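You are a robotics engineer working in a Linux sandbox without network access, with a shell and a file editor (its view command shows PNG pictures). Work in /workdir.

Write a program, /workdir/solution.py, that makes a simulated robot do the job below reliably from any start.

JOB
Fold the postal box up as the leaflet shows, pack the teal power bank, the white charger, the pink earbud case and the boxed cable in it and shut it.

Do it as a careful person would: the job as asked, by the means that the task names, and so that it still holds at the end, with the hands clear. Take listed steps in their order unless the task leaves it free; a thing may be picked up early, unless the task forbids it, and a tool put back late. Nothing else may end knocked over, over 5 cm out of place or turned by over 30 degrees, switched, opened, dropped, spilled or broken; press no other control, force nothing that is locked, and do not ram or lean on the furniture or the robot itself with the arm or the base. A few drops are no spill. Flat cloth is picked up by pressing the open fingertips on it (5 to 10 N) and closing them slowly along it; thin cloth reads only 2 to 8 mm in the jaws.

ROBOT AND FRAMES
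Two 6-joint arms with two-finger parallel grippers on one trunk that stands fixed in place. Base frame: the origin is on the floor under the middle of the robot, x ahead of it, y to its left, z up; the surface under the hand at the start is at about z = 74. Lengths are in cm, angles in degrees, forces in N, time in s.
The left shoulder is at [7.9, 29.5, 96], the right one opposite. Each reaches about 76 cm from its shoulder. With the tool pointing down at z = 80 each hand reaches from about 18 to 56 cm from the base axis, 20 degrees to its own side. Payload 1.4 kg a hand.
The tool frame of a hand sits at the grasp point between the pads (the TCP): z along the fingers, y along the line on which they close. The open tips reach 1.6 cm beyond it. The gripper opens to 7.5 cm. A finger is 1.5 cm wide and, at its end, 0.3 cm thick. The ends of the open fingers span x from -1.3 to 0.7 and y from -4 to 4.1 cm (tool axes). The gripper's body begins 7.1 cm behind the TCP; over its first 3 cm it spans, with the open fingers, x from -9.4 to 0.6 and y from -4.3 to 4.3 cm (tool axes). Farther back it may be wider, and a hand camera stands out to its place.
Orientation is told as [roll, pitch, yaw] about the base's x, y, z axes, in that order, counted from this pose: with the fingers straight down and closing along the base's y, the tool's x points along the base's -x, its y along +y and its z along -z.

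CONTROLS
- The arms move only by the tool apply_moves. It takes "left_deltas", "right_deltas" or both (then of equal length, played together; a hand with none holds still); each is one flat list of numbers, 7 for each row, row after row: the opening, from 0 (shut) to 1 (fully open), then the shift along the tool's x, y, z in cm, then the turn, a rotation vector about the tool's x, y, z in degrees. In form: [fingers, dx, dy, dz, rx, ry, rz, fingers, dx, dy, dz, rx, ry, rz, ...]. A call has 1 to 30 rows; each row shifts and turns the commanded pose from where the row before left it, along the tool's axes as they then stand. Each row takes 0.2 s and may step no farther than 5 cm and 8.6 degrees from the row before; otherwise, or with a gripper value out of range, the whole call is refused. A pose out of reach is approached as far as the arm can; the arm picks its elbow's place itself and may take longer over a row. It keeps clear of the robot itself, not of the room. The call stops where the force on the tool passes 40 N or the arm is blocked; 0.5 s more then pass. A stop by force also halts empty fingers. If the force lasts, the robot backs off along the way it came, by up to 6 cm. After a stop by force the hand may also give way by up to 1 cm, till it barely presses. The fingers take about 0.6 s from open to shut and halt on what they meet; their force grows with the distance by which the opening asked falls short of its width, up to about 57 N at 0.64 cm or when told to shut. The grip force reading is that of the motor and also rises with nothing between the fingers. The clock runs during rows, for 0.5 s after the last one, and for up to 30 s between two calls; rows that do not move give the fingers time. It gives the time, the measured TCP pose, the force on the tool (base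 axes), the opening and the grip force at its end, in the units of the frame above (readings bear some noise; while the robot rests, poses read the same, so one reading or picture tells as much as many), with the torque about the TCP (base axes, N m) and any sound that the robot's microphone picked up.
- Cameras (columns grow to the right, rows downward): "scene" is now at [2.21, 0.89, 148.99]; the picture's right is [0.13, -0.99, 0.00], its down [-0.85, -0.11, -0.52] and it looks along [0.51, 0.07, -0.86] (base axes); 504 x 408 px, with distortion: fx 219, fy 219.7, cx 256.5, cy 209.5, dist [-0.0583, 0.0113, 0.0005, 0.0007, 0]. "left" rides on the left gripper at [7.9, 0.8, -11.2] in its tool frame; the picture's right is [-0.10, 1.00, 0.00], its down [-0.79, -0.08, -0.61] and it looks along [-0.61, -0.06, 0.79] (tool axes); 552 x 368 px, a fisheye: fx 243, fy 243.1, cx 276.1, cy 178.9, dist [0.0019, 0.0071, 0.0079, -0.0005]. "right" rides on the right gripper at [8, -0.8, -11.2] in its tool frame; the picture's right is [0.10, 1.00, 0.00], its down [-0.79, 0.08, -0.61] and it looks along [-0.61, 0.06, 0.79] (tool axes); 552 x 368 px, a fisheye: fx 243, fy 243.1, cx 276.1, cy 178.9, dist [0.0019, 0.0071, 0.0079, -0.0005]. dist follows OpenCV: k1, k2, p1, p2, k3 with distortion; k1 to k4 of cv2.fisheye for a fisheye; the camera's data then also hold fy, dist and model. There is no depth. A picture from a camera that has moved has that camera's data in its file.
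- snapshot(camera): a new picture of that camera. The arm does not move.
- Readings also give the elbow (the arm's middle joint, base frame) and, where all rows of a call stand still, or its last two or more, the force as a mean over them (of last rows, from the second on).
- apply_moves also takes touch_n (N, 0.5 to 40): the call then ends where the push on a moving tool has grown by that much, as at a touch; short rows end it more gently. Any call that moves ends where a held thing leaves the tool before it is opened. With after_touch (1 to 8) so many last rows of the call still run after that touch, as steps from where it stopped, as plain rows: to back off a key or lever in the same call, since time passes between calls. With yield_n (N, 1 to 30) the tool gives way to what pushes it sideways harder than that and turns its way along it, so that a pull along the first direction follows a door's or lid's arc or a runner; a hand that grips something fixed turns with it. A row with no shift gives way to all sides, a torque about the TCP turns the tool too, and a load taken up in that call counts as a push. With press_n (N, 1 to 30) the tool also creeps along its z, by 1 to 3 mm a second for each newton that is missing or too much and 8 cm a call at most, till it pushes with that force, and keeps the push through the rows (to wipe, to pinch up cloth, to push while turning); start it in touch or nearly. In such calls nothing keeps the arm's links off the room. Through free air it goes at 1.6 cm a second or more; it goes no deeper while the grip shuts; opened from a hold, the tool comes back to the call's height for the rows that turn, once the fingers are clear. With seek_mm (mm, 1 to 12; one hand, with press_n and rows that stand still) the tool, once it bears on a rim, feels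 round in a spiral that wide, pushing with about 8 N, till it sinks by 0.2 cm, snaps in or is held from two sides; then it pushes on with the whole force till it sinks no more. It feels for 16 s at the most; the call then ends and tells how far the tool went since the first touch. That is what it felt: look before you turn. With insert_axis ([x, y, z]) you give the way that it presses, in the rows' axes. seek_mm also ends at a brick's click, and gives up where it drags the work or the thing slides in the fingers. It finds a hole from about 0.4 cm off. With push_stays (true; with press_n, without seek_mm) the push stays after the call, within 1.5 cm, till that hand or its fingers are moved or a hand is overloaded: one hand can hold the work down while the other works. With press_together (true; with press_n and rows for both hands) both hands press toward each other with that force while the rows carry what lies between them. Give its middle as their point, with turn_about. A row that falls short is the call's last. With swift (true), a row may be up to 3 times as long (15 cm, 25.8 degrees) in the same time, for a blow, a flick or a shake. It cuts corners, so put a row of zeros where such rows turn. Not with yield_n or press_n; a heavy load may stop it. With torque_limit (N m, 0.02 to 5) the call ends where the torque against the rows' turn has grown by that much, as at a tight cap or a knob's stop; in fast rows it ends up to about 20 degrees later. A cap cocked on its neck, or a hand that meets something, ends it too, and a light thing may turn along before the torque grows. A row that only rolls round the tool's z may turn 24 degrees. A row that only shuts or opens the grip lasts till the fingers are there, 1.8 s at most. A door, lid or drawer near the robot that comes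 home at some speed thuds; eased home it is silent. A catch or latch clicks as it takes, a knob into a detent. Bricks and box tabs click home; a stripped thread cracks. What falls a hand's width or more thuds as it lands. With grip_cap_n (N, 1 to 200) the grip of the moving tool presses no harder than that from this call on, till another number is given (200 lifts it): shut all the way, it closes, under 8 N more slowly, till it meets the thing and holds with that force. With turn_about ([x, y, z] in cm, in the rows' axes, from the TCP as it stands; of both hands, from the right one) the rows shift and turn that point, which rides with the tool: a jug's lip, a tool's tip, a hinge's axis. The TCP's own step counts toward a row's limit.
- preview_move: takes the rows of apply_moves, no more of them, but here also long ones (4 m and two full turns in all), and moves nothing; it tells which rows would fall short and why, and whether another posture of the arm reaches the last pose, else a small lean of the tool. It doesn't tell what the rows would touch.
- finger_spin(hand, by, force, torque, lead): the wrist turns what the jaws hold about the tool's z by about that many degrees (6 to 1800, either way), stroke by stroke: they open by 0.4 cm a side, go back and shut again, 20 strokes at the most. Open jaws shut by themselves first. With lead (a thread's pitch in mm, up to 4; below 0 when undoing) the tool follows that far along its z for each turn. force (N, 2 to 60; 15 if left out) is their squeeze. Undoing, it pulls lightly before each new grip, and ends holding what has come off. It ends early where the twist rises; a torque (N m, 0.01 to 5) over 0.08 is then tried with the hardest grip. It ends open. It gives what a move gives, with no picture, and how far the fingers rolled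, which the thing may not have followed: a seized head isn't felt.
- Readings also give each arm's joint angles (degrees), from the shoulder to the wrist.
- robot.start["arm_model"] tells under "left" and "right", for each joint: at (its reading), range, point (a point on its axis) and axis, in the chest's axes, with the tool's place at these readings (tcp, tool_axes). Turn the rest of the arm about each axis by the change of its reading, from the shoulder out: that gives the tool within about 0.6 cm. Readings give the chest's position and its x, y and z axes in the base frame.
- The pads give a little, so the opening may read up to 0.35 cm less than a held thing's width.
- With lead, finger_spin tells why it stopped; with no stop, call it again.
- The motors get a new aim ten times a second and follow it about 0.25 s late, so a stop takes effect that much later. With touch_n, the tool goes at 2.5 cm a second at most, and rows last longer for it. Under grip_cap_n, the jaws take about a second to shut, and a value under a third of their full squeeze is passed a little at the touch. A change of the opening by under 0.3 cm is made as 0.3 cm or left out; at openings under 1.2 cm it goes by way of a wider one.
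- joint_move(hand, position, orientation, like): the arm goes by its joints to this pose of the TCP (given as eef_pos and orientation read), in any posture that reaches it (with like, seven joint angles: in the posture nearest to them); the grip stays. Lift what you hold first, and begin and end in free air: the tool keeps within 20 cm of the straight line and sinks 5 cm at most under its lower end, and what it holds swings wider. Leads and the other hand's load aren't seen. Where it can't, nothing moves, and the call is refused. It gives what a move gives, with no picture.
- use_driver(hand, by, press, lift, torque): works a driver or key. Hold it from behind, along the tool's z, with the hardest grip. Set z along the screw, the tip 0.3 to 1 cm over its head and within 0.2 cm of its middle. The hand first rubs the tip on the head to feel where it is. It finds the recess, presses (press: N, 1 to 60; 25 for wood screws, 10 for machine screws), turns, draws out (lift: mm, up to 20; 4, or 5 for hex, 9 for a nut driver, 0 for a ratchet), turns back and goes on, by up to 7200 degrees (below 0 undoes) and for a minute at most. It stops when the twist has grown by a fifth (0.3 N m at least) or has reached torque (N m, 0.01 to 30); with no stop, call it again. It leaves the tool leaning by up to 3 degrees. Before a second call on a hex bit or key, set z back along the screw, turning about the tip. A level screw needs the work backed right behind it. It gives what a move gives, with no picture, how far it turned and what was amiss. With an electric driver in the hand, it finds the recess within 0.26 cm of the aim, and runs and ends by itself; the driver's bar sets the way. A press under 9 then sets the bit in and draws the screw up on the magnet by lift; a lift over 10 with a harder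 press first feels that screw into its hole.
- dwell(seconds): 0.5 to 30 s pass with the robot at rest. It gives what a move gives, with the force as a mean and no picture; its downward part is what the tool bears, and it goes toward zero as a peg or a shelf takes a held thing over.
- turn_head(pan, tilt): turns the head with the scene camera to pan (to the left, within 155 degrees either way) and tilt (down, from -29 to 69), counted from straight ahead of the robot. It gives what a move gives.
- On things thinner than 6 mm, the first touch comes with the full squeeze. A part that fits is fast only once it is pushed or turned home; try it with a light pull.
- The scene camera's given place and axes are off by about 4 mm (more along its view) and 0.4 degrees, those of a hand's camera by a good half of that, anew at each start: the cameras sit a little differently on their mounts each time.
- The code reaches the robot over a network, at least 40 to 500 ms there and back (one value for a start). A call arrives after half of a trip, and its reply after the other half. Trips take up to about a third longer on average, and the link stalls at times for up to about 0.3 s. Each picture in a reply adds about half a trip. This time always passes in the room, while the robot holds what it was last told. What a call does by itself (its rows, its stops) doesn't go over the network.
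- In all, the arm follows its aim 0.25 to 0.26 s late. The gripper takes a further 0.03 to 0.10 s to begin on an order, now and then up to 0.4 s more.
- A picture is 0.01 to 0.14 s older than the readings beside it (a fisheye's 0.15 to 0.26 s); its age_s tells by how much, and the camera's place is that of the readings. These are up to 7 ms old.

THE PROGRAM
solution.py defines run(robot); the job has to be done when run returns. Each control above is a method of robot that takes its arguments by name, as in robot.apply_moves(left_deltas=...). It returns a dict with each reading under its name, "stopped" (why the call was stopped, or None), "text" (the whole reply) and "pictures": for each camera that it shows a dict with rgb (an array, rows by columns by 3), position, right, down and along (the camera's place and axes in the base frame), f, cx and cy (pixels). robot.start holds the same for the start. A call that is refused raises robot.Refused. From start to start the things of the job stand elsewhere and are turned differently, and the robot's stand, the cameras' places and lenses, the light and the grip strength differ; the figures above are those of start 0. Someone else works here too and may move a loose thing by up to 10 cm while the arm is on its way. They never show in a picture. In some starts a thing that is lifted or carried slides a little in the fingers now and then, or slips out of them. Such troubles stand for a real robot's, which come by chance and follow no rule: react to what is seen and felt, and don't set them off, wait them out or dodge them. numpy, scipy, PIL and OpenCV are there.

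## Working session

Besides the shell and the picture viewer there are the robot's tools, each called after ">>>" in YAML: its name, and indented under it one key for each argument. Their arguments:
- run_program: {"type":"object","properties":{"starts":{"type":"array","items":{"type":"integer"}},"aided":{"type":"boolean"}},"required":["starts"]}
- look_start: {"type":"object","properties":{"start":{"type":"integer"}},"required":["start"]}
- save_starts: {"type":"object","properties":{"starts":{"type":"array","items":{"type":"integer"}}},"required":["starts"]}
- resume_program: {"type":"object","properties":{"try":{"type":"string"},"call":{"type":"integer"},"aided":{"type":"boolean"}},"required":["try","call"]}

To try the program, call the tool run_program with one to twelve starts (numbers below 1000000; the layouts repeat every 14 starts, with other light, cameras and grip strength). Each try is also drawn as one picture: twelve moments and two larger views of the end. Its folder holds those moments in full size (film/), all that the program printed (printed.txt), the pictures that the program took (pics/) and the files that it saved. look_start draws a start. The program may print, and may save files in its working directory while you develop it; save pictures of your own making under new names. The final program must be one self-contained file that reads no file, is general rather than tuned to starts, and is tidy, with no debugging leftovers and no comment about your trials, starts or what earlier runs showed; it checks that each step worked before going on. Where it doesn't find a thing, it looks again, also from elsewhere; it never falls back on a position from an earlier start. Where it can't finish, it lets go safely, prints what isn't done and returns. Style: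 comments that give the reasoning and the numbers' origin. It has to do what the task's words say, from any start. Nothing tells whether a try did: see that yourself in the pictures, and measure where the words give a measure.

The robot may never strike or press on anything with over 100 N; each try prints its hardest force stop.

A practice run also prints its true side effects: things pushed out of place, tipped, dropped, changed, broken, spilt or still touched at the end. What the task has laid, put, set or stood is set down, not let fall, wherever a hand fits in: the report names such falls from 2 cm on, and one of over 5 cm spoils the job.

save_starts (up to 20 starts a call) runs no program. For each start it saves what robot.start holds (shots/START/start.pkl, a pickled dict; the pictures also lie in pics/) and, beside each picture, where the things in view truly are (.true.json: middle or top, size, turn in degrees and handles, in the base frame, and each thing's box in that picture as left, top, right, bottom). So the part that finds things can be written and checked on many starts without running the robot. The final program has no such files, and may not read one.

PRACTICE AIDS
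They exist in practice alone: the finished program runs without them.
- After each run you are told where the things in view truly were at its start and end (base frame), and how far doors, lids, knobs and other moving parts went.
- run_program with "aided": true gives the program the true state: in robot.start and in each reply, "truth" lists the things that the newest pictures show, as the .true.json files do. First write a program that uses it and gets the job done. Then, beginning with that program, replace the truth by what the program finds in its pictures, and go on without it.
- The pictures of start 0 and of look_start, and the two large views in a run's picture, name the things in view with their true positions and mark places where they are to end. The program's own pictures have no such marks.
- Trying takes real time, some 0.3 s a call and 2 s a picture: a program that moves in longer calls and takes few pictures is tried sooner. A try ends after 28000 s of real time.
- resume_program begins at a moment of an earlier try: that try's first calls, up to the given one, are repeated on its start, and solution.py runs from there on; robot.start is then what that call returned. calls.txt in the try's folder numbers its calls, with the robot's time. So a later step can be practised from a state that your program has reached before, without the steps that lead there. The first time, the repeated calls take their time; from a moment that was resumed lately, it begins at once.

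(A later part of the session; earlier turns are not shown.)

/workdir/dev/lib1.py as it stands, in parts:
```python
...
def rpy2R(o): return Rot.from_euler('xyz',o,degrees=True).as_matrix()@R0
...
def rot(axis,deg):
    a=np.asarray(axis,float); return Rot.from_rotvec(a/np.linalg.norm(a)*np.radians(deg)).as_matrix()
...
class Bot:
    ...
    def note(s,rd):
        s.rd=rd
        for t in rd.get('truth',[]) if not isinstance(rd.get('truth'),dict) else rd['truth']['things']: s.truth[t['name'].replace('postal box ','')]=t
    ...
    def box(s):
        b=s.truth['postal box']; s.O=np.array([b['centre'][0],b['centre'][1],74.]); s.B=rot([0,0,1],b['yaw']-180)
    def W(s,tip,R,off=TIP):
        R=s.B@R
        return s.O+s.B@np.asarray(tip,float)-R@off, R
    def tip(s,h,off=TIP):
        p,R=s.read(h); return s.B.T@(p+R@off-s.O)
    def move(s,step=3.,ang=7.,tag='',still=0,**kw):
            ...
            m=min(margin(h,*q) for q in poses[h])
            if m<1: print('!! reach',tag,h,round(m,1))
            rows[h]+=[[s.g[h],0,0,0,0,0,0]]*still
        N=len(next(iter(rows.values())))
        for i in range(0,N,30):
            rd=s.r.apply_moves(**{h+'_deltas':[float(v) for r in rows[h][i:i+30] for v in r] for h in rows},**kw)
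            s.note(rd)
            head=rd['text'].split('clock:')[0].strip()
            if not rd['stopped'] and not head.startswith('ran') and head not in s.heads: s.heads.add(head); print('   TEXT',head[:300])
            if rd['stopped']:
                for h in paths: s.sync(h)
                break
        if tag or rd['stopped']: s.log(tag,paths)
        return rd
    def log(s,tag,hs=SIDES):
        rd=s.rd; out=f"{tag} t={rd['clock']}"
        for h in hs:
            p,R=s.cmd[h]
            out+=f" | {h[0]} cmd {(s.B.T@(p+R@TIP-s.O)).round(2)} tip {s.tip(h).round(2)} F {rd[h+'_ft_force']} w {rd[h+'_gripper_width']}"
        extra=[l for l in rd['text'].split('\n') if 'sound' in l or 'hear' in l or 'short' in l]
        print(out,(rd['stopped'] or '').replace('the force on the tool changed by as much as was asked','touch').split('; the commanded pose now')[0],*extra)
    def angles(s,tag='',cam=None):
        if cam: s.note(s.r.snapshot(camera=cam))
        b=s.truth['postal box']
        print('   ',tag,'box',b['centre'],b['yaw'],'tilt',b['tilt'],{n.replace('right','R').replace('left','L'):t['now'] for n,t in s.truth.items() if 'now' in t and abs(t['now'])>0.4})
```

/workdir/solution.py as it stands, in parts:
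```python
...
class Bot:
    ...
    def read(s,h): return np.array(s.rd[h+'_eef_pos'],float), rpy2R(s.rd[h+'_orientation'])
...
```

View /workdir/tmp/o.png

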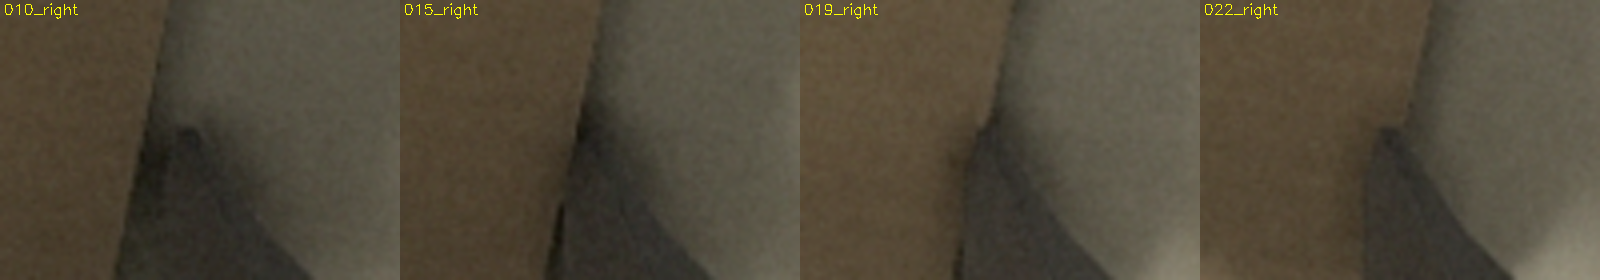

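```bash
cd /workdir; cat dev/lib1.py > solution.py; cat >> solution.py <<'EOF'
def run(robot):
    b=Bot(robot); b.box()
    RL=rot([1,0,0],-35)@rpy2R([0,0,-90])
    RR=rot([0,1,0],-8)@rpy2R([0,0,90])
    b.move(left=(*b.W([2,5,8],RL),0),right=(*b.W([-15,-3,8],RR),1))
    b.move(left=b.W([2,5,1.5],RL))
    b.move(left=b.W([2,5,-0.2],RL),step=0.3,tag='plain')
    b.note(robot.dwell(seconds=2)); b.log('dwell',['left'])
    b.move(right=b.W([-15,-3,6],RR)); b.log('other',['left'])
    b.move(left=b.cmd['left'],still=8,press_n=15,push_stays=True,tag='press')
    off=np.array([0,3.75,1.6])
    for lean,dz in [(8,-0.1)]:
        RR=rot([0,1,0],-lean)@rpy2R([0,0,90])
        b.move(right=b.W([-14.0,-3,1.2],RR,off))
        b.move(right=b.W([-14.0,-3,-1],RR,off),step=0.15,touch_n=3)
        z=b.tip('right',off)[2]+dz
        for u in [-13.0,-12.2]:
            b.move(right=b.W([u,-3,z],RR,off),step=0.2); print('in',u,round(z,2),b.tip('right',off).round(2),b.rd['right_ft_force'],b.rd['left_ft_force'])
        for a in [3,6,10,15,20,30]:
            t=np.radians(a)
            b.move(right=b.W([-8.7-3.5*np.cos(t),-3,z+4.85*np.sin(t)],RR,off),step=0.2); print('arc',a,b.tip('right',off).round(2),b.rd['right_ft_force'],b.rd['left_ft_force'],b.truth['right side']['now'],b.truth['postal box']['centre'])
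            if a in(6,15): b.angles('pushed','right')
        b.angles('pushed','right')
        b.move(right=b.W([-16,-3,2],RR,off),step=1)
        b.angles('off','right')
EOF
```

```text
(no output)
```

>>> run_program:
  starts: [0]
  aided: true

```text
start 0: the program ran to its end; ended at 29 s after 21 calls; force stops 0; side effects: return box is still touched; picture: runs/010_start0/film.png
truly, at the start (base frame, cm): postal box middle [42.1, -12.9, 74.1], turned 176.0 degrees; teal power bank middle [62.7, 11.8, 75.7], turned 148.0 degrees; postal box inside top [42.0, -13.1, 74.3], turned 176.0 degrees; white charger middle [55.9, 16.0, 75.7], turned 148.0 degrees; pink earbud case middle [49.6, 20.0, 75.7], turned 148.0 degrees; boxed cable middle [42.8, 24.2, 75.6], turned 148.0 degrees; postal box right side middle [30.5, -12.1, 74.1], turned to 0.0 degrees (shut 90.0, open 0.0); postal box right front ear middle [31.3, -0.9, 74.1], turned to -0.0 degrees (shut 90.0, open 0.0); postal box front wall middle [42.8, -1.8, 74.1], turned to -0.0 degrees (shut 90.0, open 0.0); postal box wall top middle [43.0, 0.9, 74.1], turned to -0.0 degrees (shut 90.0, open 0.0); postal box inner wall middle [43.2, 3.6, 74.1], turned to 0.0 degrees (shut 90.0, open 0.0); postal box right back ear middle [29.8, -23.1, 74.1], turned to 0.0 degrees (shut 90.0, open 0.0); postal box back wall middle [41.3, -23.9, 74.1], turned to -0.0 degrees (shut 90.0, open 0.0); work tray middle [52.9, 18.4, 74.3], turned 148.0 degrees; postal box left side middle [53.6, -13.7, 74.1], turned to 0.0 degrees (shut 90.0, open 0.0); postal box left front ear middle [54.4, -2.5, 74.1], turned to -0.0 degrees (shut 90.0, open 0.0)
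truly, at the end (base frame, cm): postal box middle [42.2, -13.1, 74.1], turned 176.0 degrees; teal power bank middle [62.7, 11.8, 75.7], turned 148.0 degrees; postal box inside top [42.2, -13.3, 74.3], turned 176.0 degrees; white charger middle [55.9, 16.0, 75.7], turned 148.0 degrees; pink earbud case middle [49.6, 20.0, 75.7], turned 148.0 degrees; boxed cable middle [42.8, 24.2, 75.6], turned 148.0 degrees; postal box right side middle [30.7, -12.3, 74.2], turned to 0.8 degrees (shut 90.0, open 0.0); postal box front wall middle [42.9, -2.1, 74.1], turned to 0.0 degrees (shut 90.0, open 0.0); postal box wall top middle [43.1, 0.7, 74.2], turned to -0.0 degrees (shut 90.0, open 0.0); postal box right back ear middle [29.9, -23.3, 74.2], turned to 0.0 degrees (shut 90.0, open 0.0); postal box left front ear middle [54.5, -2.7, 74.2], turned to 0.0 degrees (shut 90.0, open 0.0); postal box inner wall middle [43.3, 3.4, 74.2], turned to -0.0 degrees (shut 90.0, open 0.0); postal box left side middle [53.7, -13.9, 74.1], turned to 0.0 degrees (shut 90.0, open 0.0); postal box right front ear middle [31.4, -1.1, 74.2], turned to 0.0 degrees (shut 90.0, open 0.0); postal box back wall middle [41.5, -24.2, 74.1], turned to 0.0 degrees (shut 90.0, open 0.0); postal box left back ear middle [53.0, -24.9, 74.2], turned to 0.0 degrees (shut 90.0, open 0.0)
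truly, parts that move: postal box right side turns from 90 (shut) to 0 (open) degrees: 0 at the start, 0 to 1.4 on the way, 0.8 at the end; postal box right front ear turns from 90 (shut) to 0 (open) degrees: -0 at the start, -0 to -0 on the way, 0 at the end; postal box front wall turns from 90 (shut) to 0 (open) degrees: -0 at the start, -0 to -0 on the way, 0 at the end; postal box wall top turns from 90 (shut) to 0 (open) degrees: -0 at the start, -0 to -0 on the way, -0 at the end; postal box inner wall turns from 90 (shut) to 0 (open) degrees: 0 at the start, 0 to 0 on the way, -0 at the end; postal box right back ear turns from 90 (shut) to 0 (open) degrees: 0 at the start, 0 to 0 on the way, 0 at the end; postal box back wall turns from 90 (shut) to 0 (open) degrees: -0 at the start, -0 to -0 on the way, 0 at the end; postal box left side turns from 90 (shut) to 0 (open) degrees: 0 at the start, 0 to 0 on the way, 0 at the end
   TEXT 
plain t=6.6 | l cmd [ 2.   5.  -0.2] tip [2.05 5.04 0.77] F [-0.5, 4.3, 12.9] w 0.0 
dwell t=9.2 | l cmd [ 2.   5.  -0.2] tip [2.05 5.03 0.77] F [-1.6, 4.0, 12.9] w 0.0 
other t=10.1 | l cmd [ 2.   5.  -0.2] tip [2.05 5.02 0.77] F [-1.5, 4.8, 13.0] w 0.0 
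press t=12.5 | l cmd [ 2.   5.  -0.2] tip [2.03 4.97 0.74] F [-0.9, 5.7, 15.0] w 0.0 
 t=16.4 | r cmd [-10.15  -3.06   0.7 ] tip [-10.15  -3.06   0.7 ] F [-1.5, 1.1, 2.2] w 7.51 stopped in row 10 (right hand): touch
in -13.0 0.06 [-13.78  -3.07   0.17] [-2.6, 0.7, 3.2] [-2.8, 6.0, 15.3]
in -12.2 0.06 [-13.75  -3.05   0.17] [-4.3, 1.9, 5.0] [-2.2, 5.8, 15.1]
arc 3 [-13.42  -3.11   0.23] [-2.1, -0.7, -0.3] [-1.6, 4.6, 13.8] 0.5 [42.1, -13.0, 74.1]
arc 6 [-13.35  -3.14   0.39] [-3.4, -1.3, -2.1] [-1.9, 4.8, 14.9] 1.4 [42.2, -13.1, 74.1]
    pushed box [42.2, -13.1, 74.1] 176.0 tilt 0 {'R side': 1.4}
arc 10 [-12.75  -3.02   0.72] [-0.8, -0.5, -1.7] [-3.4, 7.2, 14.5] 0.8 [42.2, -13.1, 74.1]
arc 15 [-12.29  -2.8    1.13] [-0.5, 0.5, -0.6] [-2.3, 5.5, 15.1] 0.8 [42.2, -13.1, 74.1]
    pushed box [42.2, -13.1, 74.1] 176.0 tilt 0 {'R side': 0.8}
arc 20 [-12.22  -2.81   1.51] [-0.2, 0.5, -0.8] [-2.0, 5.9, 14.7] 0.8 [42.2, -13.1, 74.1]
arc 30 [-12.02  -2.82   2.35] [0.0, 0.5, -1.0] [-2.0, 5.8, 14.5] 0.8 [42.2, -13.1, 74.1]
    pushed box [42.2, -13.1, 74.1] 176.0 tilt 0 {'R side': 0.8}
    off box [42.2, -13.1, 74.1] 176.0 tilt 0 {'R side': 0.8}
```

```bash
cd /workdir; sed -i "s/if not rd\['stopped'\] and not head.startswith('ran')/if head and not rd['stopped'] and not head.startswith('ran')/; s/if tag or rd\['stopped'\]: s.log/if tag or (rd['stopped'] and 'as much as was asked' not in rd['stopped']): s.log/" dev/lib1.py; cat dev/lib1.py > solution.py; cat >> solution.py <<'EOF'
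def run(robot):
    b=Bot(robot); b.box()
    RL=rot([1,0,0],-35)@rpy2R([0,0,-90])
    RR=rot([0,1,0],-8)@rpy2R([0,0,90])
    b.move(left=(*b.W([2,5,8],RL),0),right=(*b.W([-15,-3,8],RR),1))
    b.move(left=b.W([2,5,1.5],RL))
    b.move(left=b.W([2,5,-1.2],RL),step=0.3,tag='plain')
    off=np.array([0,3.75,1.6])
    b.angles('','right')
    for lean,deep,dz in [(8,2.2,-0.1),(0,2.2,-0.1),(16,2.0,0.0),(25,1.6,0.05),(8,3.2,-0.1)]:
        b.box()
        RR=rot([0,1,0],-lean)@rpy2R([0,0,90])
        g=1 if lean>3 else 0.0
        off=np.array([0,3.75*g,1.6])
        b.move(right=(*b.W([-14.0,-3,1.2],RR,off),g))
        b.move(right=b.W([-14.0,-3,-1],RR,off),step=0.15,touch_n=3)
        z=b.tip('right',off)[2]+dz
        b.move(right=b.W([-13.5+deep,-3,z],RR,off),step=0.2); print('LEAN',lean,deep,round(z,2),b.tip('right',off).round(2),b.rd['right_ft_force'])
        out=[]
        for h in [0.2,0.4,0.6,0.8,1.1,1.5]:
            b.move(right=b.W([-13.5+deep,-3,z+h],RR,off),step=0.1); t=b.tip('right',off); F=b.rd['right_ft_force']
            out.append(f"u{t[0]:.2f} z{t[2]:.2f} F{F[0]:.0f},{F[2]:.0f} a{b.truth['right side']['now']}")
        print('   ',' | '.join(out))
        b.move(right=b.W([-16,-3,z+1.5],RR,off),step=1)
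        b.angles('off')
        b.move(right=[b.W([-16,-3,4],RR,off),b.W([-12.5,-3,4],RR,off),b.W([-12.5,-3,0.1],RR,off),b.W([-12.5,-3,2],RR,off)],step=1)
EOF
```

```text
(no output)
```

>>> run_program:
  starts: [0]
  aided: true

```text
start 0: the program ran to its end; ended at 103 s after 59 calls; force stops 0; side effects: none; picture: runs/011_start0/film.png
truly, at the start (base frame, cm): postal box middle [42.1, -12.9, 74.1], turned 176.0 degrees; teal power bank middle [62.7, 11.8, 75.7], turned 148.0 degrees; postal box inside top [42.0, -13.1, 74.3], turned 176.0 degrees; white charger middle [55.9, 16.0, 75.7], turned 148.0 degrees; pink earbud case middle [49.6, 20.0, 75.7], turned 148.0 degrees; boxed cable middle [42.8, 24.2, 75.6], turned 148.0 degrees; postal box right side middle [30.5, -12.1, 74.1], turned to 0.0 degrees (shut 90.0, open 0.0); postal box right front ear middle [31.3, -0.9, 74.1], turned to -0.0 degrees (shut 90.0, open 0.0); postal box front wall middle [42.8, -1.8, 74.1], turned to -0.0 degrees (shut 90.0, open 0.0); postal box wall top middle [43.0, 0.9, 74.1], turned to -0.0 degrees (shut 90.0, open 0.0); postal box inner wall middle [43.2, 3.6, 74.1], turned to 0.0 degrees (shut 90.0, open 0.0); postal box right back ear middle [29.8, -23.1, 74.1], turned to 0.0 degrees (shut 90.0, open 0.0); postal box back wall middle [41.3, -23.9, 74.1], turned to -0.0 degrees (shut 90.0, open 0.0); work tray middle [52.9, 18.4, 74.3], turned 148.0 degrees; postal box left side middle [53.6, -13.7, 74.1], turned to 0.0 degrees (shut 90.0, open 0.0); postal box left front ear middle [54.4, -2.5, 74.1], turned to -0.0 degrees (shut 90.0, open 0.0)
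truly, at the end (base frame, cm): postal box middle [47.2, -13.4, 74.2], turned -177.0 degrees; teal power bank middle [62.7, 11.8, 75.7], turned 148.0 degrees; postal box inside top [47.2, -13.6, 74.3], turned -177.0 degrees; white charger middle [55.9, 16.0, 75.7], turned 148.0 degrees; pink earbud case middle [49.6, 20.0, 75.7], turned 148.0 degrees; boxed cable middle [42.8, 24.2, 75.6], turned 148.0 degrees; postal box right side middle [35.6, -14.1, 74.2], turned to 0.0 degrees (shut 90.0, open 0.0); postal box front wall middle [46.5, -2.4, 74.2], turned to 0.0 degrees (shut 90.0, open 0.0); postal box wall top middle [46.3, 0.4, 74.2], turned to 0.0 degrees (shut 90.0, open 0.0); postal box right back ear middle [36.3, -25.1, 74.2], turned to 0.0 degrees (shut 90.0, open 0.0); postal box inner wall middle [46.2, 3.0, 74.2], turned to 0.0 degrees (shut 90.0, open 0.0); postal box right front ear middle [35.0, -2.9, 74.2], turned to 0.1 degrees (shut 90.0, open 0.0); postal box left front ear middle [58.0, -1.5, 74.2], turned to 0.1 degrees (shut 90.0, open 0.0); postal box left side middle [58.7, -12.7, 74.2], turned to 0.0 degrees (shut 90.0, open 0.0); postal box back wall middle [47.8, -24.5, 74.2], turned to -0.0 degrees (shut 90.0, open 0.0); postal box right lid wing middle [38.0, -36.0, 74.2], turned to 0.0 degrees (shut 90.0, open 0.0)
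truly, parts that move: postal box right side turns from 90 (shut) to 0 (open) degrees: 0 at the start, 0 to 1.4 on the way, 0 at the end; postal box right front ear turns from 90 (shut) to 0 (open) degrees: -0 at the start, -0 to 0.1 on the way, 0.1 at the end; postal box front wall turns from 90 (shut) to 0 (open) degrees: -0 at the start, -0 to -0 on the way, 0 at the end; postal box wall top turns from 90 (shut) to 0 (open) degrees: -0 at the start, -0 to -0 on the way, 0 at the end; postal box inner wall turns from 90 (shut) to 0 (open) degrees: 0 at the start, 0 to 0 on the way, 0 at the end; postal box right back ear turns from 90 (shut) to 0 (open) degrees: 0 at the start, 0 to 0 on the way, 0 at the end; postal box back wall turns from 90 (shut) to 0 (open) degrees: -0 at the start, -0 to -0 on the way, -0 at the end; postal box left side turns from 90 (shut) to 0 (open) degrees: 0 at the start, 0 to 0 on the way, 0 at the end
plain t=7.4 | l cmd [ 2.   5.  -1.2] tip [1.93 5.   0.52] F [-1.7, 9.8, 26.1] w 0.0 
     box [42.1, -12.9, 74.1] 176.0 tilt 0 {}
LEAN 8 2.2 0.08 [-12.57  -3.28   0.18] [-2.8, -0.4, -0.9]
    u-12.54 z0.21 F-2,-0 a0.1 | u-12.51 z0.33 F-2,-1 a1.4 | u-11.94 z0.59 F-1,0 a0.8 | u-11.63 z0.81 F-0,-1 a0.8 | u-11.61 z1.02 F1,-1 a0.8 | u-11.64 z1.40 F-0,0 a0.8
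    off box [43.1, -13.2, 74.1] 177.0 tilt 0 {'R side': 0.8}
LEAN 0 2.2 -0.03 [-13.41  -2.98   0.11] [-7.1, 2.6, 7.8]
    u-13.41 z0.13 F-4,7 a0.1 | u-11.82 z0.17 F-0,-0 a-0.0 | u-11.62 z0.41 F-1,-0 a-0.0 | u-11.52 z0.55 F0,-0 a-0.0 | u-11.48 z0.82 F1,-1 a-0.0 | u-11.47 z1.29 F2,-0 a-0.0
    off box [45.1, -13.3, 74.1] 178.0 tilt 0 {}
LEAN 16 2.0 0.0 [-13.59  -2.9   -0.01] [-7.8, 2.4, 11.4]
    u-13.58 z0.04 F-6,8 a-0.0 | u-12.26 z0.27 F-0,0 a-0.0 | u-11.93 z0.41 F1,0 a-0.0 | u-11.65 z0.64 F0,-1 a-0.0 | u-11.52 z1.04 F0,-1 a-0.0 | u-11.51 z1.44 F-1,-1 a-0.0
    off box [46.1, -13.7, 74.2] -178.0 tilt 0 {}
LEAN 25 1.6 -0.15 [-13.93  -3.15  -0.28] [-15.5, 4.4, 30.2]
    u-13.92 z-0.25 F-13,25 a-0.0 | u-13.92 z-0.22 F-12,19 a-0.0 | u-13.92 z-0.15 F-7,7 a-0.0 | u-12.32 z0.33 F-0,-1 a-0.0 | u-11.90 z0.72 F-1,0 a-0.0 | u-11.94 z1.17 F1,-1 a-0.0
    off box [46.4, -13.6, 74.2] -177.0 tilt 0 {}
LEAN 8 3.2 -0.04 [-13.57  -3.11   0.09] [-3.3, -0.5, 2.7]
    u-13.21 z0.11 F-2,0 a-0.0 | u-13.00 z0.18 F-1,-1 a-0.0 | u-12.87 z0.47 F1,-0 a0.0 | u-12.60 z0.63 F-0,-1 a0.0 | u-12.53 z0.92 F-0,-0 a0.0 | u-12.56 z1.26 F1,-2 a0.0
    off box [47.2, -13.4, 74.2] -177.0 tilt 0 {}
```

```bash
cd /workdir; python3 - <<'EOF'
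s=open('solution.py').read()
s=s.replace("b.move(left=b.W([2,5,-1.2],RL),step=0.3,tag='plain')","b.move(left=b.W([2,5,0.2],RL),step=0.3)\n    b.move(left=b.cmd['left'],still=10,press_n=25,push_stays=True,tag='press')")
s=s.replace("b.rd['right_ft_force'])\n        out","b.rd['right_ft_force'],b.rd['left_ft_force'])\n        out")
open('solution.py','w').write(s)
EOF
```

```text
(no output)
```

>>> run_program:
  starts: [0]
  aided: true

```text
start 0: the program ran to its end; ended at 105 s after 60 calls; force stops 0; side effects: return box is still touched; picture: runs/012_start0/film.png
truly, at the start (base frame, cm): postal box middle [42.1, -12.9, 74.1], turned 176.0 degrees; teal power bank middle [62.7, 11.8, 75.7], turned 148.0 degrees; postal box inside top [42.0, -13.1, 74.3], turned 176.0 degrees; white charger middle [55.9, 16.0, 75.7], turned 148.0 degrees; pink earbud case middle [49.6, 20.0, 75.7], turned 148.0 degrees; boxed cable middle [42.8, 24.2, 75.6], turned 148.0 degrees; postal box right side middle [30.5, -12.1, 74.1], turned to 0.0 degrees (shut 90.0, open 0.0); postal box right front ear middle [31.3, -0.9, 74.1], turned to -0.0 degrees (shut 90.0, open 0.0); postal box front wall middle [42.8, -1.8, 74.1], turned to -0.0 degrees (shut 90.0, open 0.0); postal box wall top middle [43.0, 0.9, 74.1], turned to -0.0 degrees (shut 90.0, open 0.0); postal box inner wall middle [43.2, 3.6, 74.1], turned to 0.0 degrees (shut 90.0, open 0.0); postal box right back ear middle [29.8, -23.1, 74.1], turned to 0.0 degrees (shut 90.0, open 0.0); postal box back wall middle [41.3, -23.9, 74.1], turned to -0.0 degrees (shut 90.0, open 0.0); work tray middle [52.9, 18.4, 74.3], turned 148.0 degrees; postal box left side middle [53.6, -13.7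, 74.1], turned to 0.0 degrees (shut 90.0, open 0.0); postal box left front ear middle [54.4, -2.5, 74.1], turned to -0.0 degrees (shut 90.0, open 0.0)
truly, at the end (base frame, cm): postal box middle [44.1, -15.9, 74.1], turned -180.0 degrees; teal power bank middle [62.7, 11.8, 75.7], turned 148.0 degrees; postal box inside top [44.1, -16.1, 74.3], turned -180.0 degrees; white charger middle [55.9, 16.0, 75.7], turned 148.0 degrees; pink earbud case middle [49.6, 20.0, 75.7], turned 148.0 degrees; boxed cable middle [42.8, 24.2, 75.6], turned 148.0 degrees; postal box right side middle [32.5, -16.0, 74.2], turned to 0.3 degrees (shut 90.0, open 0.0); postal box front wall middle [44.0, -4.8, 74.2], turned to 0.1 degrees (shut 90.0, open 0.0); postal box wall top middle [44.0, -2.1, 74.2], turned to -0.0 degrees (shut 90.0, open 0.0); postal box left front ear middle [55.6, -4.6, 74.2], turned to 0.0 degrees (shut 90.0, open 0.0); postal box inner wall middle [44.0, 0.6, 74.2], turned to -0.0 degrees (shut 90.0, open 0.0); postal box right back ear middle [32.6, -27.0, 74.2], turned to 0.2 degrees (shut 90.0, open 0.0); postal box left side middle [55.7, -15.8, 74.2], turned to 0.2 degrees (shut 90.0, open 0.0); postal box right front ear middle [32.5, -4.7, 74.2], turned to 0.1 degrees (shut 90.0, open 0.0); postal box back wall middle [44.2, -27.0, 74.2], turned to 0.0 degrees (shut 90.0, open 0.0); postal box left back ear middle [55.7, -26.9, 74.2], turned to 0.0 degrees (shut 90.0, open 0.0)
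truly, parts that move: postal box right side turns from 90 (shut) to 0 (open) degrees: 0 at the start, 0 to 6.2 on the way, 0.3 at the end; postal box right front ear turns from 90 (shut) to 0 (open) degrees: -0 at the start, -0 to 0.1 on the way, 0.1 at the end; postal box front wall turns from 90 (shut) to 0 (open) degrees: -0 at the start, -0 to 0.1 on the way, 0.1 at the end; postal box wall top turns from 90 (shut) to 0 (open) degrees: -0 at the start, -0 to -0 on the way, -0 at the end; postal box inner wall turns from 90 (shut) to 0 (open) degrees: 0 at the start, 0 to 0 on the way, -0 at the end; postal box right back ear turns from 90 (shut) to 0 (open) degrees: 0 at the start, 0 to 0.2 on the way, 0.2 at the end; postal box back wall turns from 90 (shut) to 0 (open) degrees: -0 at the start, -0 to -0 on the way, 0 at the end; postal box left side turns from 90 (shut) to 0 (open) degrees: 0 at the start, 0 to 0.2 on the way, 0.2 at the end
press t=9.4 | l cmd [2.  5.  0.2] tip [2.24 4.24 0.55] F [-2.1, 9.4, 24.6] w 0.0 
     box [42.3, -13.6, 74.1] 176.0 tilt 0 {}
LEAN 8 2.2 0.04 [-13.03  -3.44   0.17] [-3.9, 1.5, 3.8] [-1.5, 9.8, 22.6]
    u-13.03 z0.20 F-4,1 a0.0 | u-12.93 z0.33 F-2,0 a1.4 | u-12.88 z0.47 F-3,-1 a2.4 | u-11.72 z0.74 F-1,-2 a1.2 | u-11.56 z0.97 F1,-0 a1.2 | u-11.44 z1.32 F-0,-0 a1.2
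    off box [42.8, -14.3, 74.1] 177.0 tilt 0 {'R side': 1.2}
LEAN 0 2.2 -0.06 [-13.59  -3.     0.1 ] [-6.0, 2.9, 8.4] [-2.2, 8.9, 24.1]
    u-13.57 z0.12 F-5,5 a-0.0 | u-13.32 z0.20 F-5,-1 a0.3 | u-13.20 z0.39 F-3,-2 a2.5 | u-13.20 z0.49 F-3,-3 a4.0 | u-11.80 z0.86 F0,-1 a0.7 | u-11.58 z1.15 F-0,1 a0.7
    off box [43.3, -14.8, 74.1] 178.0 tilt 0 {'R side': 0.7}
LEAN 16 2.0 -0.04 [-13.98  -2.96  -0.01] [-9.6, 3.2, 17.7] [-1.7, 9.4, 22.6]
    u-13.97 z0.02 F-6,9 a0.0 | u-13.38 z0.13 F-2,-0 a0.0 | u-13.16 z0.24 F-2,2 a-0.0 | u-11.91 z0.60 F0,-1 a0.0 | u-11.52 z0.98 F0,-1 a0.0 | u-11.59 z1.45 F1,-1 a0.0
    off box [43.5, -15.2, 74.1] 178.0 tilt 0 {}
LEAN 25 1.6 -0.08 [-14.01  -3.06  -0.23] [-16.1, 5.7, 33.7] [-2.1, 7.8, 23.3]
    u-13.99 z-0.17 F-12,23 a0.0 | u-13.98 z-0.15 F-9,16 a0.0 | u-13.27 z0.07 F-3,2 a-0.0 | u-12.37 z0.45 F0,-1 a0.0 | u-11.94 z0.85 F0,0 a0.0 | u-11.97 z1.28 F0,0 a0.0
    off box [43.5, -15.3, 74.1] 178.0 tilt 0 {}
LEAN 8 3.2 -0.03 [-13.09  -3.53   0.16] [-7.7, -0.6, 3.3] [-1.3, 8.6, 25.4]
    u-12.99 z0.21 F-6,-1 a0.1 | u-12.95 z0.28 F-4,-1 a0.8 | u-12.93 z0.53 F-4,-2 a3.9 | u-12.83 z0.76 F-5,-3 a6.2 | u-10.83 z1.02 F0,-1 a0.3 | u-10.60 z1.28 F0,-2 a0.3
    off box [44.1, -15.9, 74.1] -180.0 tilt 0 {}
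```

```bash
cd /workdir; cat dev/lib1.py > solution.py; cat >> solution.py <<'EOF'
def run(robot):
    b=Bot(robot); b.box()
    def RR(lean): return rot([0,1,0],lean)@rpy2R([0,0,90])
    def st(tag):
        rd=b.rd; w=rd['right_gripper_width']
        print(tag,'A',b.tip('right',np.array([0,-w/2,1.6])).round(2),'B',b.tip('right',np.array([0,w/2,1.6])).round(2),'F',rd['right_ft_force'],'T',rd['right_ft_torque'],'w',w,rd['right_grip_force'],'a',b.truth['right side']['now'],b.truth['postal box']['centre'])
    b.move(left=(np.array([28,35,98.]),rpy2R([0,0,0]),0),right=(*b.W([-11.3,0,5],RR(-2)),1))
    b.move(right=b.W([-11.3,0,1.2],RR(-2)))
    b.move(right=b.W([-11.3,0,-1],RR(-2)),step=0.15,touch_n=3); st('touch')
    z=b.tip('right')[2]
    b.move(right=b.W([-11.3,0,z-1.2],RR(-2)),step=0.2); st('press')
    b.angles('','right')
    b.move(right=(*b.cmd['right'],0.0),grip_cap_n=12,still=8); st('squeeze')
    b.angles('','right')
    w=b.rd['right_gripper_width']; A=np.array([0,-w/2,1.6])
    p,R=b.cmd['right']; a=b.B.T@(p+R@A-b.O)
    for lean in [2,6,10,15,20,30,40]:
        b.move(right=b.W(a,RR(lean),A),ang=1.5); st(f'lean{lean}')
    b.angles('','right')
    b.move(right=(*b.cmd['right'],1),still=4); st('open')
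    b.angles('','right')
    b.move(right=(b.cmd['right'][0]+[0,0,2],b.cmd['right'][1])); st('up')
    b.note(robot.dwell(seconds=5)); st('wait')
EOF
```

```text
(no output)
```

>>> run_program:
  starts: [0]
  aided: true

```text
start 0: the program crashed; ended at 16 s after 7 calls; force stops 0; side effects: return box right side is still touched; picture: runs/013_start0/film.png
truly, at the start (base frame, cm): postal box middle [42.1, -12.9, 74.1], turned 176.0 degrees; teal power bank middle [62.7, 11.8, 75.7], turned 148.0 degrees; postal box inside top [42.0, -13.1, 74.3], turned 176.0 degrees; white charger middle [55.9, 16.0, 75.7], turned 148.0 degrees; pink earbud case middle [49.6, 20.0, 75.7], turned 148.0 degrees; boxed cable middle [42.8, 24.2, 75.6], turned 148.0 degrees; postal box right side middle [30.5, -12.1, 74.1], turned to 0.0 degrees (shut 90.0, open 0.0); postal box right front ear middle [31.3, -0.9, 74.1], turned to -0.0 degrees (shut 90.0, open 0.0); postal box front wall middle [42.8, -1.8, 74.1], turned to -0.0 degrees (shut 90.0, open 0.0); postal box wall top middle [43.0, 0.9, 74.1], turned to -0.0 degrees (shut 90.0, open 0.0); postal box inner wall middle [43.2, 3.6, 74.1], turned to 0.0 degrees (shut 90.0, open 0.0); postal box right back ear middle [29.8, -23.1, 74.1], turned to 0.0 degrees (shut 90.0, open 0.0); postal box back wall middle [41.3, -23.9, 74.1], turned to -0.0 degrees (shut 90.0, open 0.0); work tray middle [52.9, 18.4, 74.3], turned 148.0 degrees; postal box left side middle [53.6, -13.7, 74.1], turned to 0.0 degrees (shut 90.0, open 0.0); postal box left front ear middle [54.4, -2.5, 74.1], turned to -0.0 degrees (shut 90.0, open 0.0)
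truly, at the end (base frame, cm): postal box middle [41.4, -12.8, 74.1], turned 176.0 degrees; teal power bank middle [62.7, 11.8, 75.7], turned 148.0 degrees; postal box inside top [41.4, -12.9, 74.3], turned 176.0 degrees; white charger middle [55.9, 16.0, 75.7], turned 148.0 degrees; pink earbud case middle [49.6, 20.0, 75.7], turned 148.0 degrees; boxed cable middle [42.8, 24.2, 75.6], turned 148.0 degrees; postal box right side middle [29.9, -12.0, 74.1], turned to 0.0 degrees (shut 90.0, open 0.0); postal box right front ear middle [30.6, -0.8, 74.2], turned to 0.1 degrees (shut 90.0, open 0.0); postal box right back ear middle [29.2, -23.0, 74.1], turned to 0.1 degrees (shut 90.0, open 0.0); postal box front wall middle [42.2, -1.7, 74.2], turned to 0.0 degrees (shut 90.0, open 0.0); postal box back wall middle [40.7, -23.8, 74.2], turned to 0.1 degrees (shut 90.0, open 0.0); postal box wall top middle [42.3, 1.0, 74.2], turned to -0.0 degrees (shut 90.0, open 0.0); postal box inner wall middle [42.5, 3.7, 74.2], turned to -0.0 degrees (shut 90.0, open 0.0); postal box right lid wing middle [29.5, -34.0, 74.2], turned to 0.0 degrees (shut 90.0, open 0.0); postal box left side middle [53.0, -13.5, 74.2], turned to -0.0 degrees (shut 90.0, open 0.0); postal box lid middle [40.1, -34.4, 74.2], turned to -0.0 degrees (shut 90.0, open 0.0)
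truly, parts that move: postal box right side turns from 90 (shut) to 0 (open) degrees: 0 at the start, 0 to 0 on the way, 0 at the end; postal box right front ear turns from 90 (shut) to 0 (open) degrees: -0 at the start, -0 to 0.1 on the way, 0.1 at the end; postal box front wall turns from 90 (shut) to 0 (open) degrees: -0 at the start, -0 to -0 on the way, 0 at the end; postal box wall top turns from 90 (shut) to 0 (open) degrees: -0 at the start, -0 to -0 on the way, -0 at the end; postal box inner wall turns from 90 (shut) to 0 (open) degrees: 0 at the start, 0 to 0 on the way, -0 at the end; postal box right back ear turns from 90 (shut) to 0 (open) degrees: 0 at the start, 0 to 0.1 on the way, 0.1 at the end; postal box back wall turns from 90 (shut) to 0 (open) degrees: -0 at the start, -0 to 0.1 on the way, 0.1 at the end; postal box left side turns from 90 (shut) to 0 (open) degrees: 0 at the start, 0 to 0 on the way, -0 at the end
touch A [-7.58  0.04  0.56] B [-15.09   0.1    0.32] F [0.7, 0.5, 2.4] T [0.01, 0.08, -0.02] w 7.51 0.1 a 0.0 [42.1, -12.9, 74.1]
press A [-7.96 -0.25  0.19] B [-15.44  -0.22   0.02] F [-0.5, 0.9, 29.3] T [0.1, 1.1, -0.11] w 7.48 0.2 a 0.0 [42.1, -12.9, 74.1]
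     box [42.1, -12.9, 74.1] 176.0 tilt 0 {}
squeeze A [-9.97 -0.14  0.03] B [-14.83  -0.12   0.07] F [-5.7, 4.2, 29.6] T [-0.01, -0.1, -0.09] w 4.86 7.9 a 0.0 [41.4, -12.8, 74.1]
     box [41.4, -12.8, 74.1] 176.0 tilt 0 {}
Traceback (most recent call last):
  File "solution.py", line 104, in run
    w=b.rd['right_gripper_width']; A=np.array([0,-w/2,1.6])
      ~~~~^^^^^^^^^^^^^^^^^^^^^^^
KeyError: 'right_gripper_width'
```

```bash
cd /workdir; sed -i "s/^        s.rd=rd$/        s.rd={**s.rd,**rd}/" dev/lib1.py solution.py; sed -i "s/RR(-2)/RR(-5)/g; s/grip_cap_n=12/grip_cap_n=9/" solution.py
```

```text
(no output)
```

>>> run_program:
  starts: [0]
  aided: true

```text
start 0: the program ran to its end; ended at 36 s after 19 calls; force stops 0; side effects: return box right side is still touched; picture: runs/014_start0/film.png
truly, at the start (base frame, cm): postal box middle [42.1, -12.9, 74.1], turned 176.0 degrees; teal power bank middle [62.7, 11.8, 75.7], turned 148.0 degrees; postal box inside top [42.0, -13.1, 74.3], turned 176.0 degrees; white charger middle [55.9, 16.0, 75.7], turned 148.0 degrees; pink earbud case middle [49.6, 20.0, 75.7], turned 148.0 degrees; boxed cable middle [42.8, 24.2, 75.6], turned 148.0 degrees; postal box right side middle [30.5, -12.1, 74.1], turned to 0.0 degrees (shut 90.0, open 0.0); postal box right front ear middle [31.3, -0.9, 74.1], turned to -0.0 degrees (shut 90.0, open 0.0); postal box front wall middle [42.8, -1.8, 74.1], turned to -0.0 degrees (shut 90.0, open 0.0); postal box wall top middle [43.0, 0.9, 74.1], turned to -0.0 degrees (shut 90.0, open 0.0); postal box inner wall middle [43.2, 3.6, 74.1], turned to 0.0 degrees (shut 90.0, open 0.0); postal box right back ear middle [29.8, -23.1, 74.1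], turned to 0.0 degrees (shut 90.0, open 0.0); postal box back wall middle [41.3, -23.9, 74.1], turned to -0.0 degrees (shut 90.0, open 0.0); work tray middle [52.9, 18.4, 74.3], turned 148.0 degrees; postal box left side middle [53.6, -13.7, 74.1], turned to 0.0 degrees (shut 90.0, open 0.0); postal box left front ear middle [54.4, -2.5, 74.1], turned to -0.0 degrees (shut 90.0, open 0.0)
truly, at the end (base frame, cm): postal box middle [43.0, -13.7, 74.1], turned 176.0 degrees; teal power bank middle [62.7, 11.8, 75.7], turned 148.0 degrees; postal box inside top [42.9, -13.8, 74.3], turned 176.0 degrees; white charger middle [55.9, 16.0, 75.7], turned 148.0 degrees; pink earbud case middle [49.6, 20.0, 75.7], turned 148.0 degrees; boxed cable middle [42.8, 24.2, 75.6], turned 148.0 degrees; postal box right side middle [31.4, -12.8, 74.1], turned to -0.0 degrees (shut 90.0, open 0.0); postal box right front ear middle [32.3, -1.6, 74.2], turned to 0.5 degrees (shut 90.0, open 0.0); postal box right back ear middle [30.6, -23.8, 74.2], turned to 0.3 degrees (shut 90.0, open 0.0); postal box front wall middle [43.8, -2.6, 74.2], turned to 0.0 degrees (shut 90.0, open 0.0); postal box back wall middle [42.1, -24.7, 74.1], turned to 0.0 degrees (shut 90.0, open 0.0); postal box wall top middle [44.0, 0.1, 74.2], turned to -0.0 degrees (shut 90.0, open 0.0); postal box inner wall middle [44.2, 2.8, 74.2], turned to -0.0 degrees (shut 90.0, open 0.0); postal box right lid wing middle [30.8, -34.7, 74.2], turned to 0.0 degrees (shut 90.0, open 0.0); postal box left side middle [54.5, -14.5, 74.2], turned to 0.0 degrees (shut 90.0, open 0.0); postal box lid middle [41.3, -35.2, 74.2], turned to -0.0 degrees (shut 90.0, open 0.0)
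truly, parts that move: postal box right side turns from 90 (shut) to 0 (open) degrees: 0 at the start, -0.1 to 0 on the way, -0 at the end; postal box right front ear turns from 90 (shut) to 0 (open) degrees: -0 at the start, -0 to 0.5 on the way, 0.5 at the end; postal box front wall turns from 90 (shut) to 0 (open) degrees: -0 at the start, -0 to -0 on the way, 0 at the end; postal box wall top turns from 90 (shut) to 0 (open) degrees: -0 at the start, -0 to -0 on the way, -0 at the end; postal box inner wall turns from 90 (shut) to 0 (open) degrees: 0 at the start, 0 to 0 on the way, -0 at the end; postal box right back ear turns from 90 (shut) to 0 (open) degrees: 0 at the start, 0 to 0.3 on the way, 0.3 at the end; postal box back wall turns from 90 (shut) to 0 (open) degrees: -0 at the start, -0 to -0 on the way, 0 at the end; postal box left side turns from 90 (shut) to 0 (open) degrees: 0 at the start, 0 to 0 on the way, 0 at the end
touch A [-7.61  0.07  0.95] B [-15.09   0.11   0.31] F [-0.2, -0.1, 3.1] T [0.02, 0.1, -0.02] w 7.51 0.1 a 0.0 [42.1, -12.9, 74.1]
press A [-7.93 -0.26  0.51] B [-15.39  -0.27  -0.06] F [-1.8, 0.8, 29.7] T [0.1, 1.12, -0.11] w 7.48 0.2 a 0.0 [42.1, -12.9, 74.1]
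     box [42.1, -12.9, 74.1] 176.0 tilt 0 {}
squeeze A [-11.17  -0.04   0.06] B [-15.     0.     0.02] F [-7.3, 4.6, 30.9] T [0.02, 0.19, -0.07] w 3.83 7.8 a -0.0 [41.8, -12.8, 74.1]
     box [41.8, -12.8, 74.1] 176.0 tilt 0 {}
lean2 A [-11.28   0.     0.3 ] B [-12.93   0.02   0.41] F [-2.8, 3.1, 21.7] T [-0.01, -0.02, 0.0] w 1.65 4.7 a -0.1 [41.8, -12.8, 74.1]
lean6 A [-11.53   0.01   0.43] B [-11.56   0.01   0.43] F [-1.7, 2.3, 17.1] T [-0.01, -0.03, -0.01] w 0.03 2.1 a -0.1 [41.7, -12.8, 74.1]
lean10 A [-11.53   0.02   0.5 ] B [-11.53   0.02   0.5 ] F [-1.1, 2.4, 15.1] T [0.01, -0.01, -0.06] w 0.0 0.1 a -0.0 [41.7, -12.8, 74.1]
lean15 A [-11.54   0.11   0.69] B [-11.54   0.11   0.69] F [-1.0, 1.7, 11.4] T [0.01, -0.03, 0.0] w 0.0 0.1 a -0.0 [41.7, -12.8, 74.1]
lean20 A [-11.57   0.14   0.85] B [-11.57   0.14   0.85] F [-0.6, 0.4, 8.9] T [-0.01, -0.02, -0.01] w 0.0 0.1 a -0.0 [41.7, -12.8, 74.1]
lean30 A [-11.54   0.23   1.19] B [-11.54   0.23   1.19] F [0.9, 1.3, 7.9] T [0.02, -0.02, -0.01] w 0.0 0.1 a -0.0 [41.7, -12.8, 74.1]
lean40 A [-11.42   0.31   1.54] B [-11.42   0.31   1.54] F [-2.2, 0.5, 4.4] T [0.03, -0.04, -0.01] w 0.0 0.1 a -0.0 [41.7, -12.9, 74.1]
     box [41.7, -12.9, 74.1] 176.0 tilt 0 {}
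open A [-11.21   0.4    1.26] B [-16.11   0.89   6.79] F [-2.8, 4.4, 14.4] T [0.22, -0.25, 0.13] w 7.4 0.1 a -0.0 [41.7, -13.0, 74.1]
     box [41.7, -13.0, 74.1] 176.0 tilt 0 {'R front ear': 0.5}
up A [-9.83 -0.16  1.48] B [-15.13   0.17   6.7 ] F [-0.4, 1.9, 4.9] T [0.05, -0.01, -0.02] w 7.45 0.1 a 0.0 [42.9, -13.6, 74.2]
wait A [-9.69 -0.21  1.46] B [-15.03   0.11   6.65] F [-0.8, 1.3, 3.5] T [0.05, 0.0, 0.0] w 7.45 0.1 a -0.0 [42.9, -13.7, 74.1]
```

```bash
cd /workdir; cat dev/lib1.py > solution.py; cat >> solution.py <<'EOF'
def run(robot):
    b=Bot(robot); b.box()
    def RR(lean): return rot([0,1,0],lean)@rpy2R([0,0,90])
    def st(tag):
        rd=b.rd; w=rd['right_gripper_width']
        print(tag,'A',b.tip('right',np.array([0,-w/2,1.6])).round(2),'B',b.tip('right',np.array([0,w/2,1.6])).round(2),'F',rd['right_ft_force'],'Ty',rd['right_ft_torque'][1],'w',w,rd['right_grip_force'],'a',b.truth['right side']['now'],b.truth['postal box']['centre'][:2])
    b.move(left=(np.array([28,35,98.]),rpy2R([0,0,0]),0),right=(*b.W([-10.6,0,5],RR(-2)),1))
    b.move(right=b.W([-10.6,0,1.2],RR(-2)))
    b.move(right=b.W([-10.6,0,-1],RR(-2)),step=0.15,touch_n=3); st('touch')
    z=b.tip('right')[2]
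    b.move(right=b.W([-10.6,0,z-0.8],RR(-2)),step=0.2); st('press')
    lean=-2
    for k in range(10):
        if b.rd['right_ft_torque'][1]/b.rd['right_ft_force'][2]<-0.015: break
        lean+=1.5
        b.move(right=b.W([-10.6,0,z-0.8],RR(lean)),step=0.2); st(f'bal{lean}')
    b.angles('','right')
    b.move(right=(*b.cmd['right'],0.0),grip_cap_n=9,still=8); st('squeeze')
    b.angles('','right')
    w=b.rd['right_gripper_width']; A=np.array([0,-w/2,1.6])
    p,R=b.cmd['right']; a=b.B.T@(p+R@A-b.O)
    for d in [3,6,10,15,20,30]:
        b.move(right=b.W(a,RR(lean+d),A),ang=1.5); st(f'lean{d}')
    b.angles('','right')
    b.move(right=[(b.cmd['right'][0]+[0,0,1],b.cmd['right'][1],1),(b.cmd['right'][0]+[0,0,3],b.cmd['right'][1],1)],still=4); st('open')
    b.angles('','right')
    b.note(robot.dwell(seconds=5)); st('wait')
EOF
```

```text
(no output)
```

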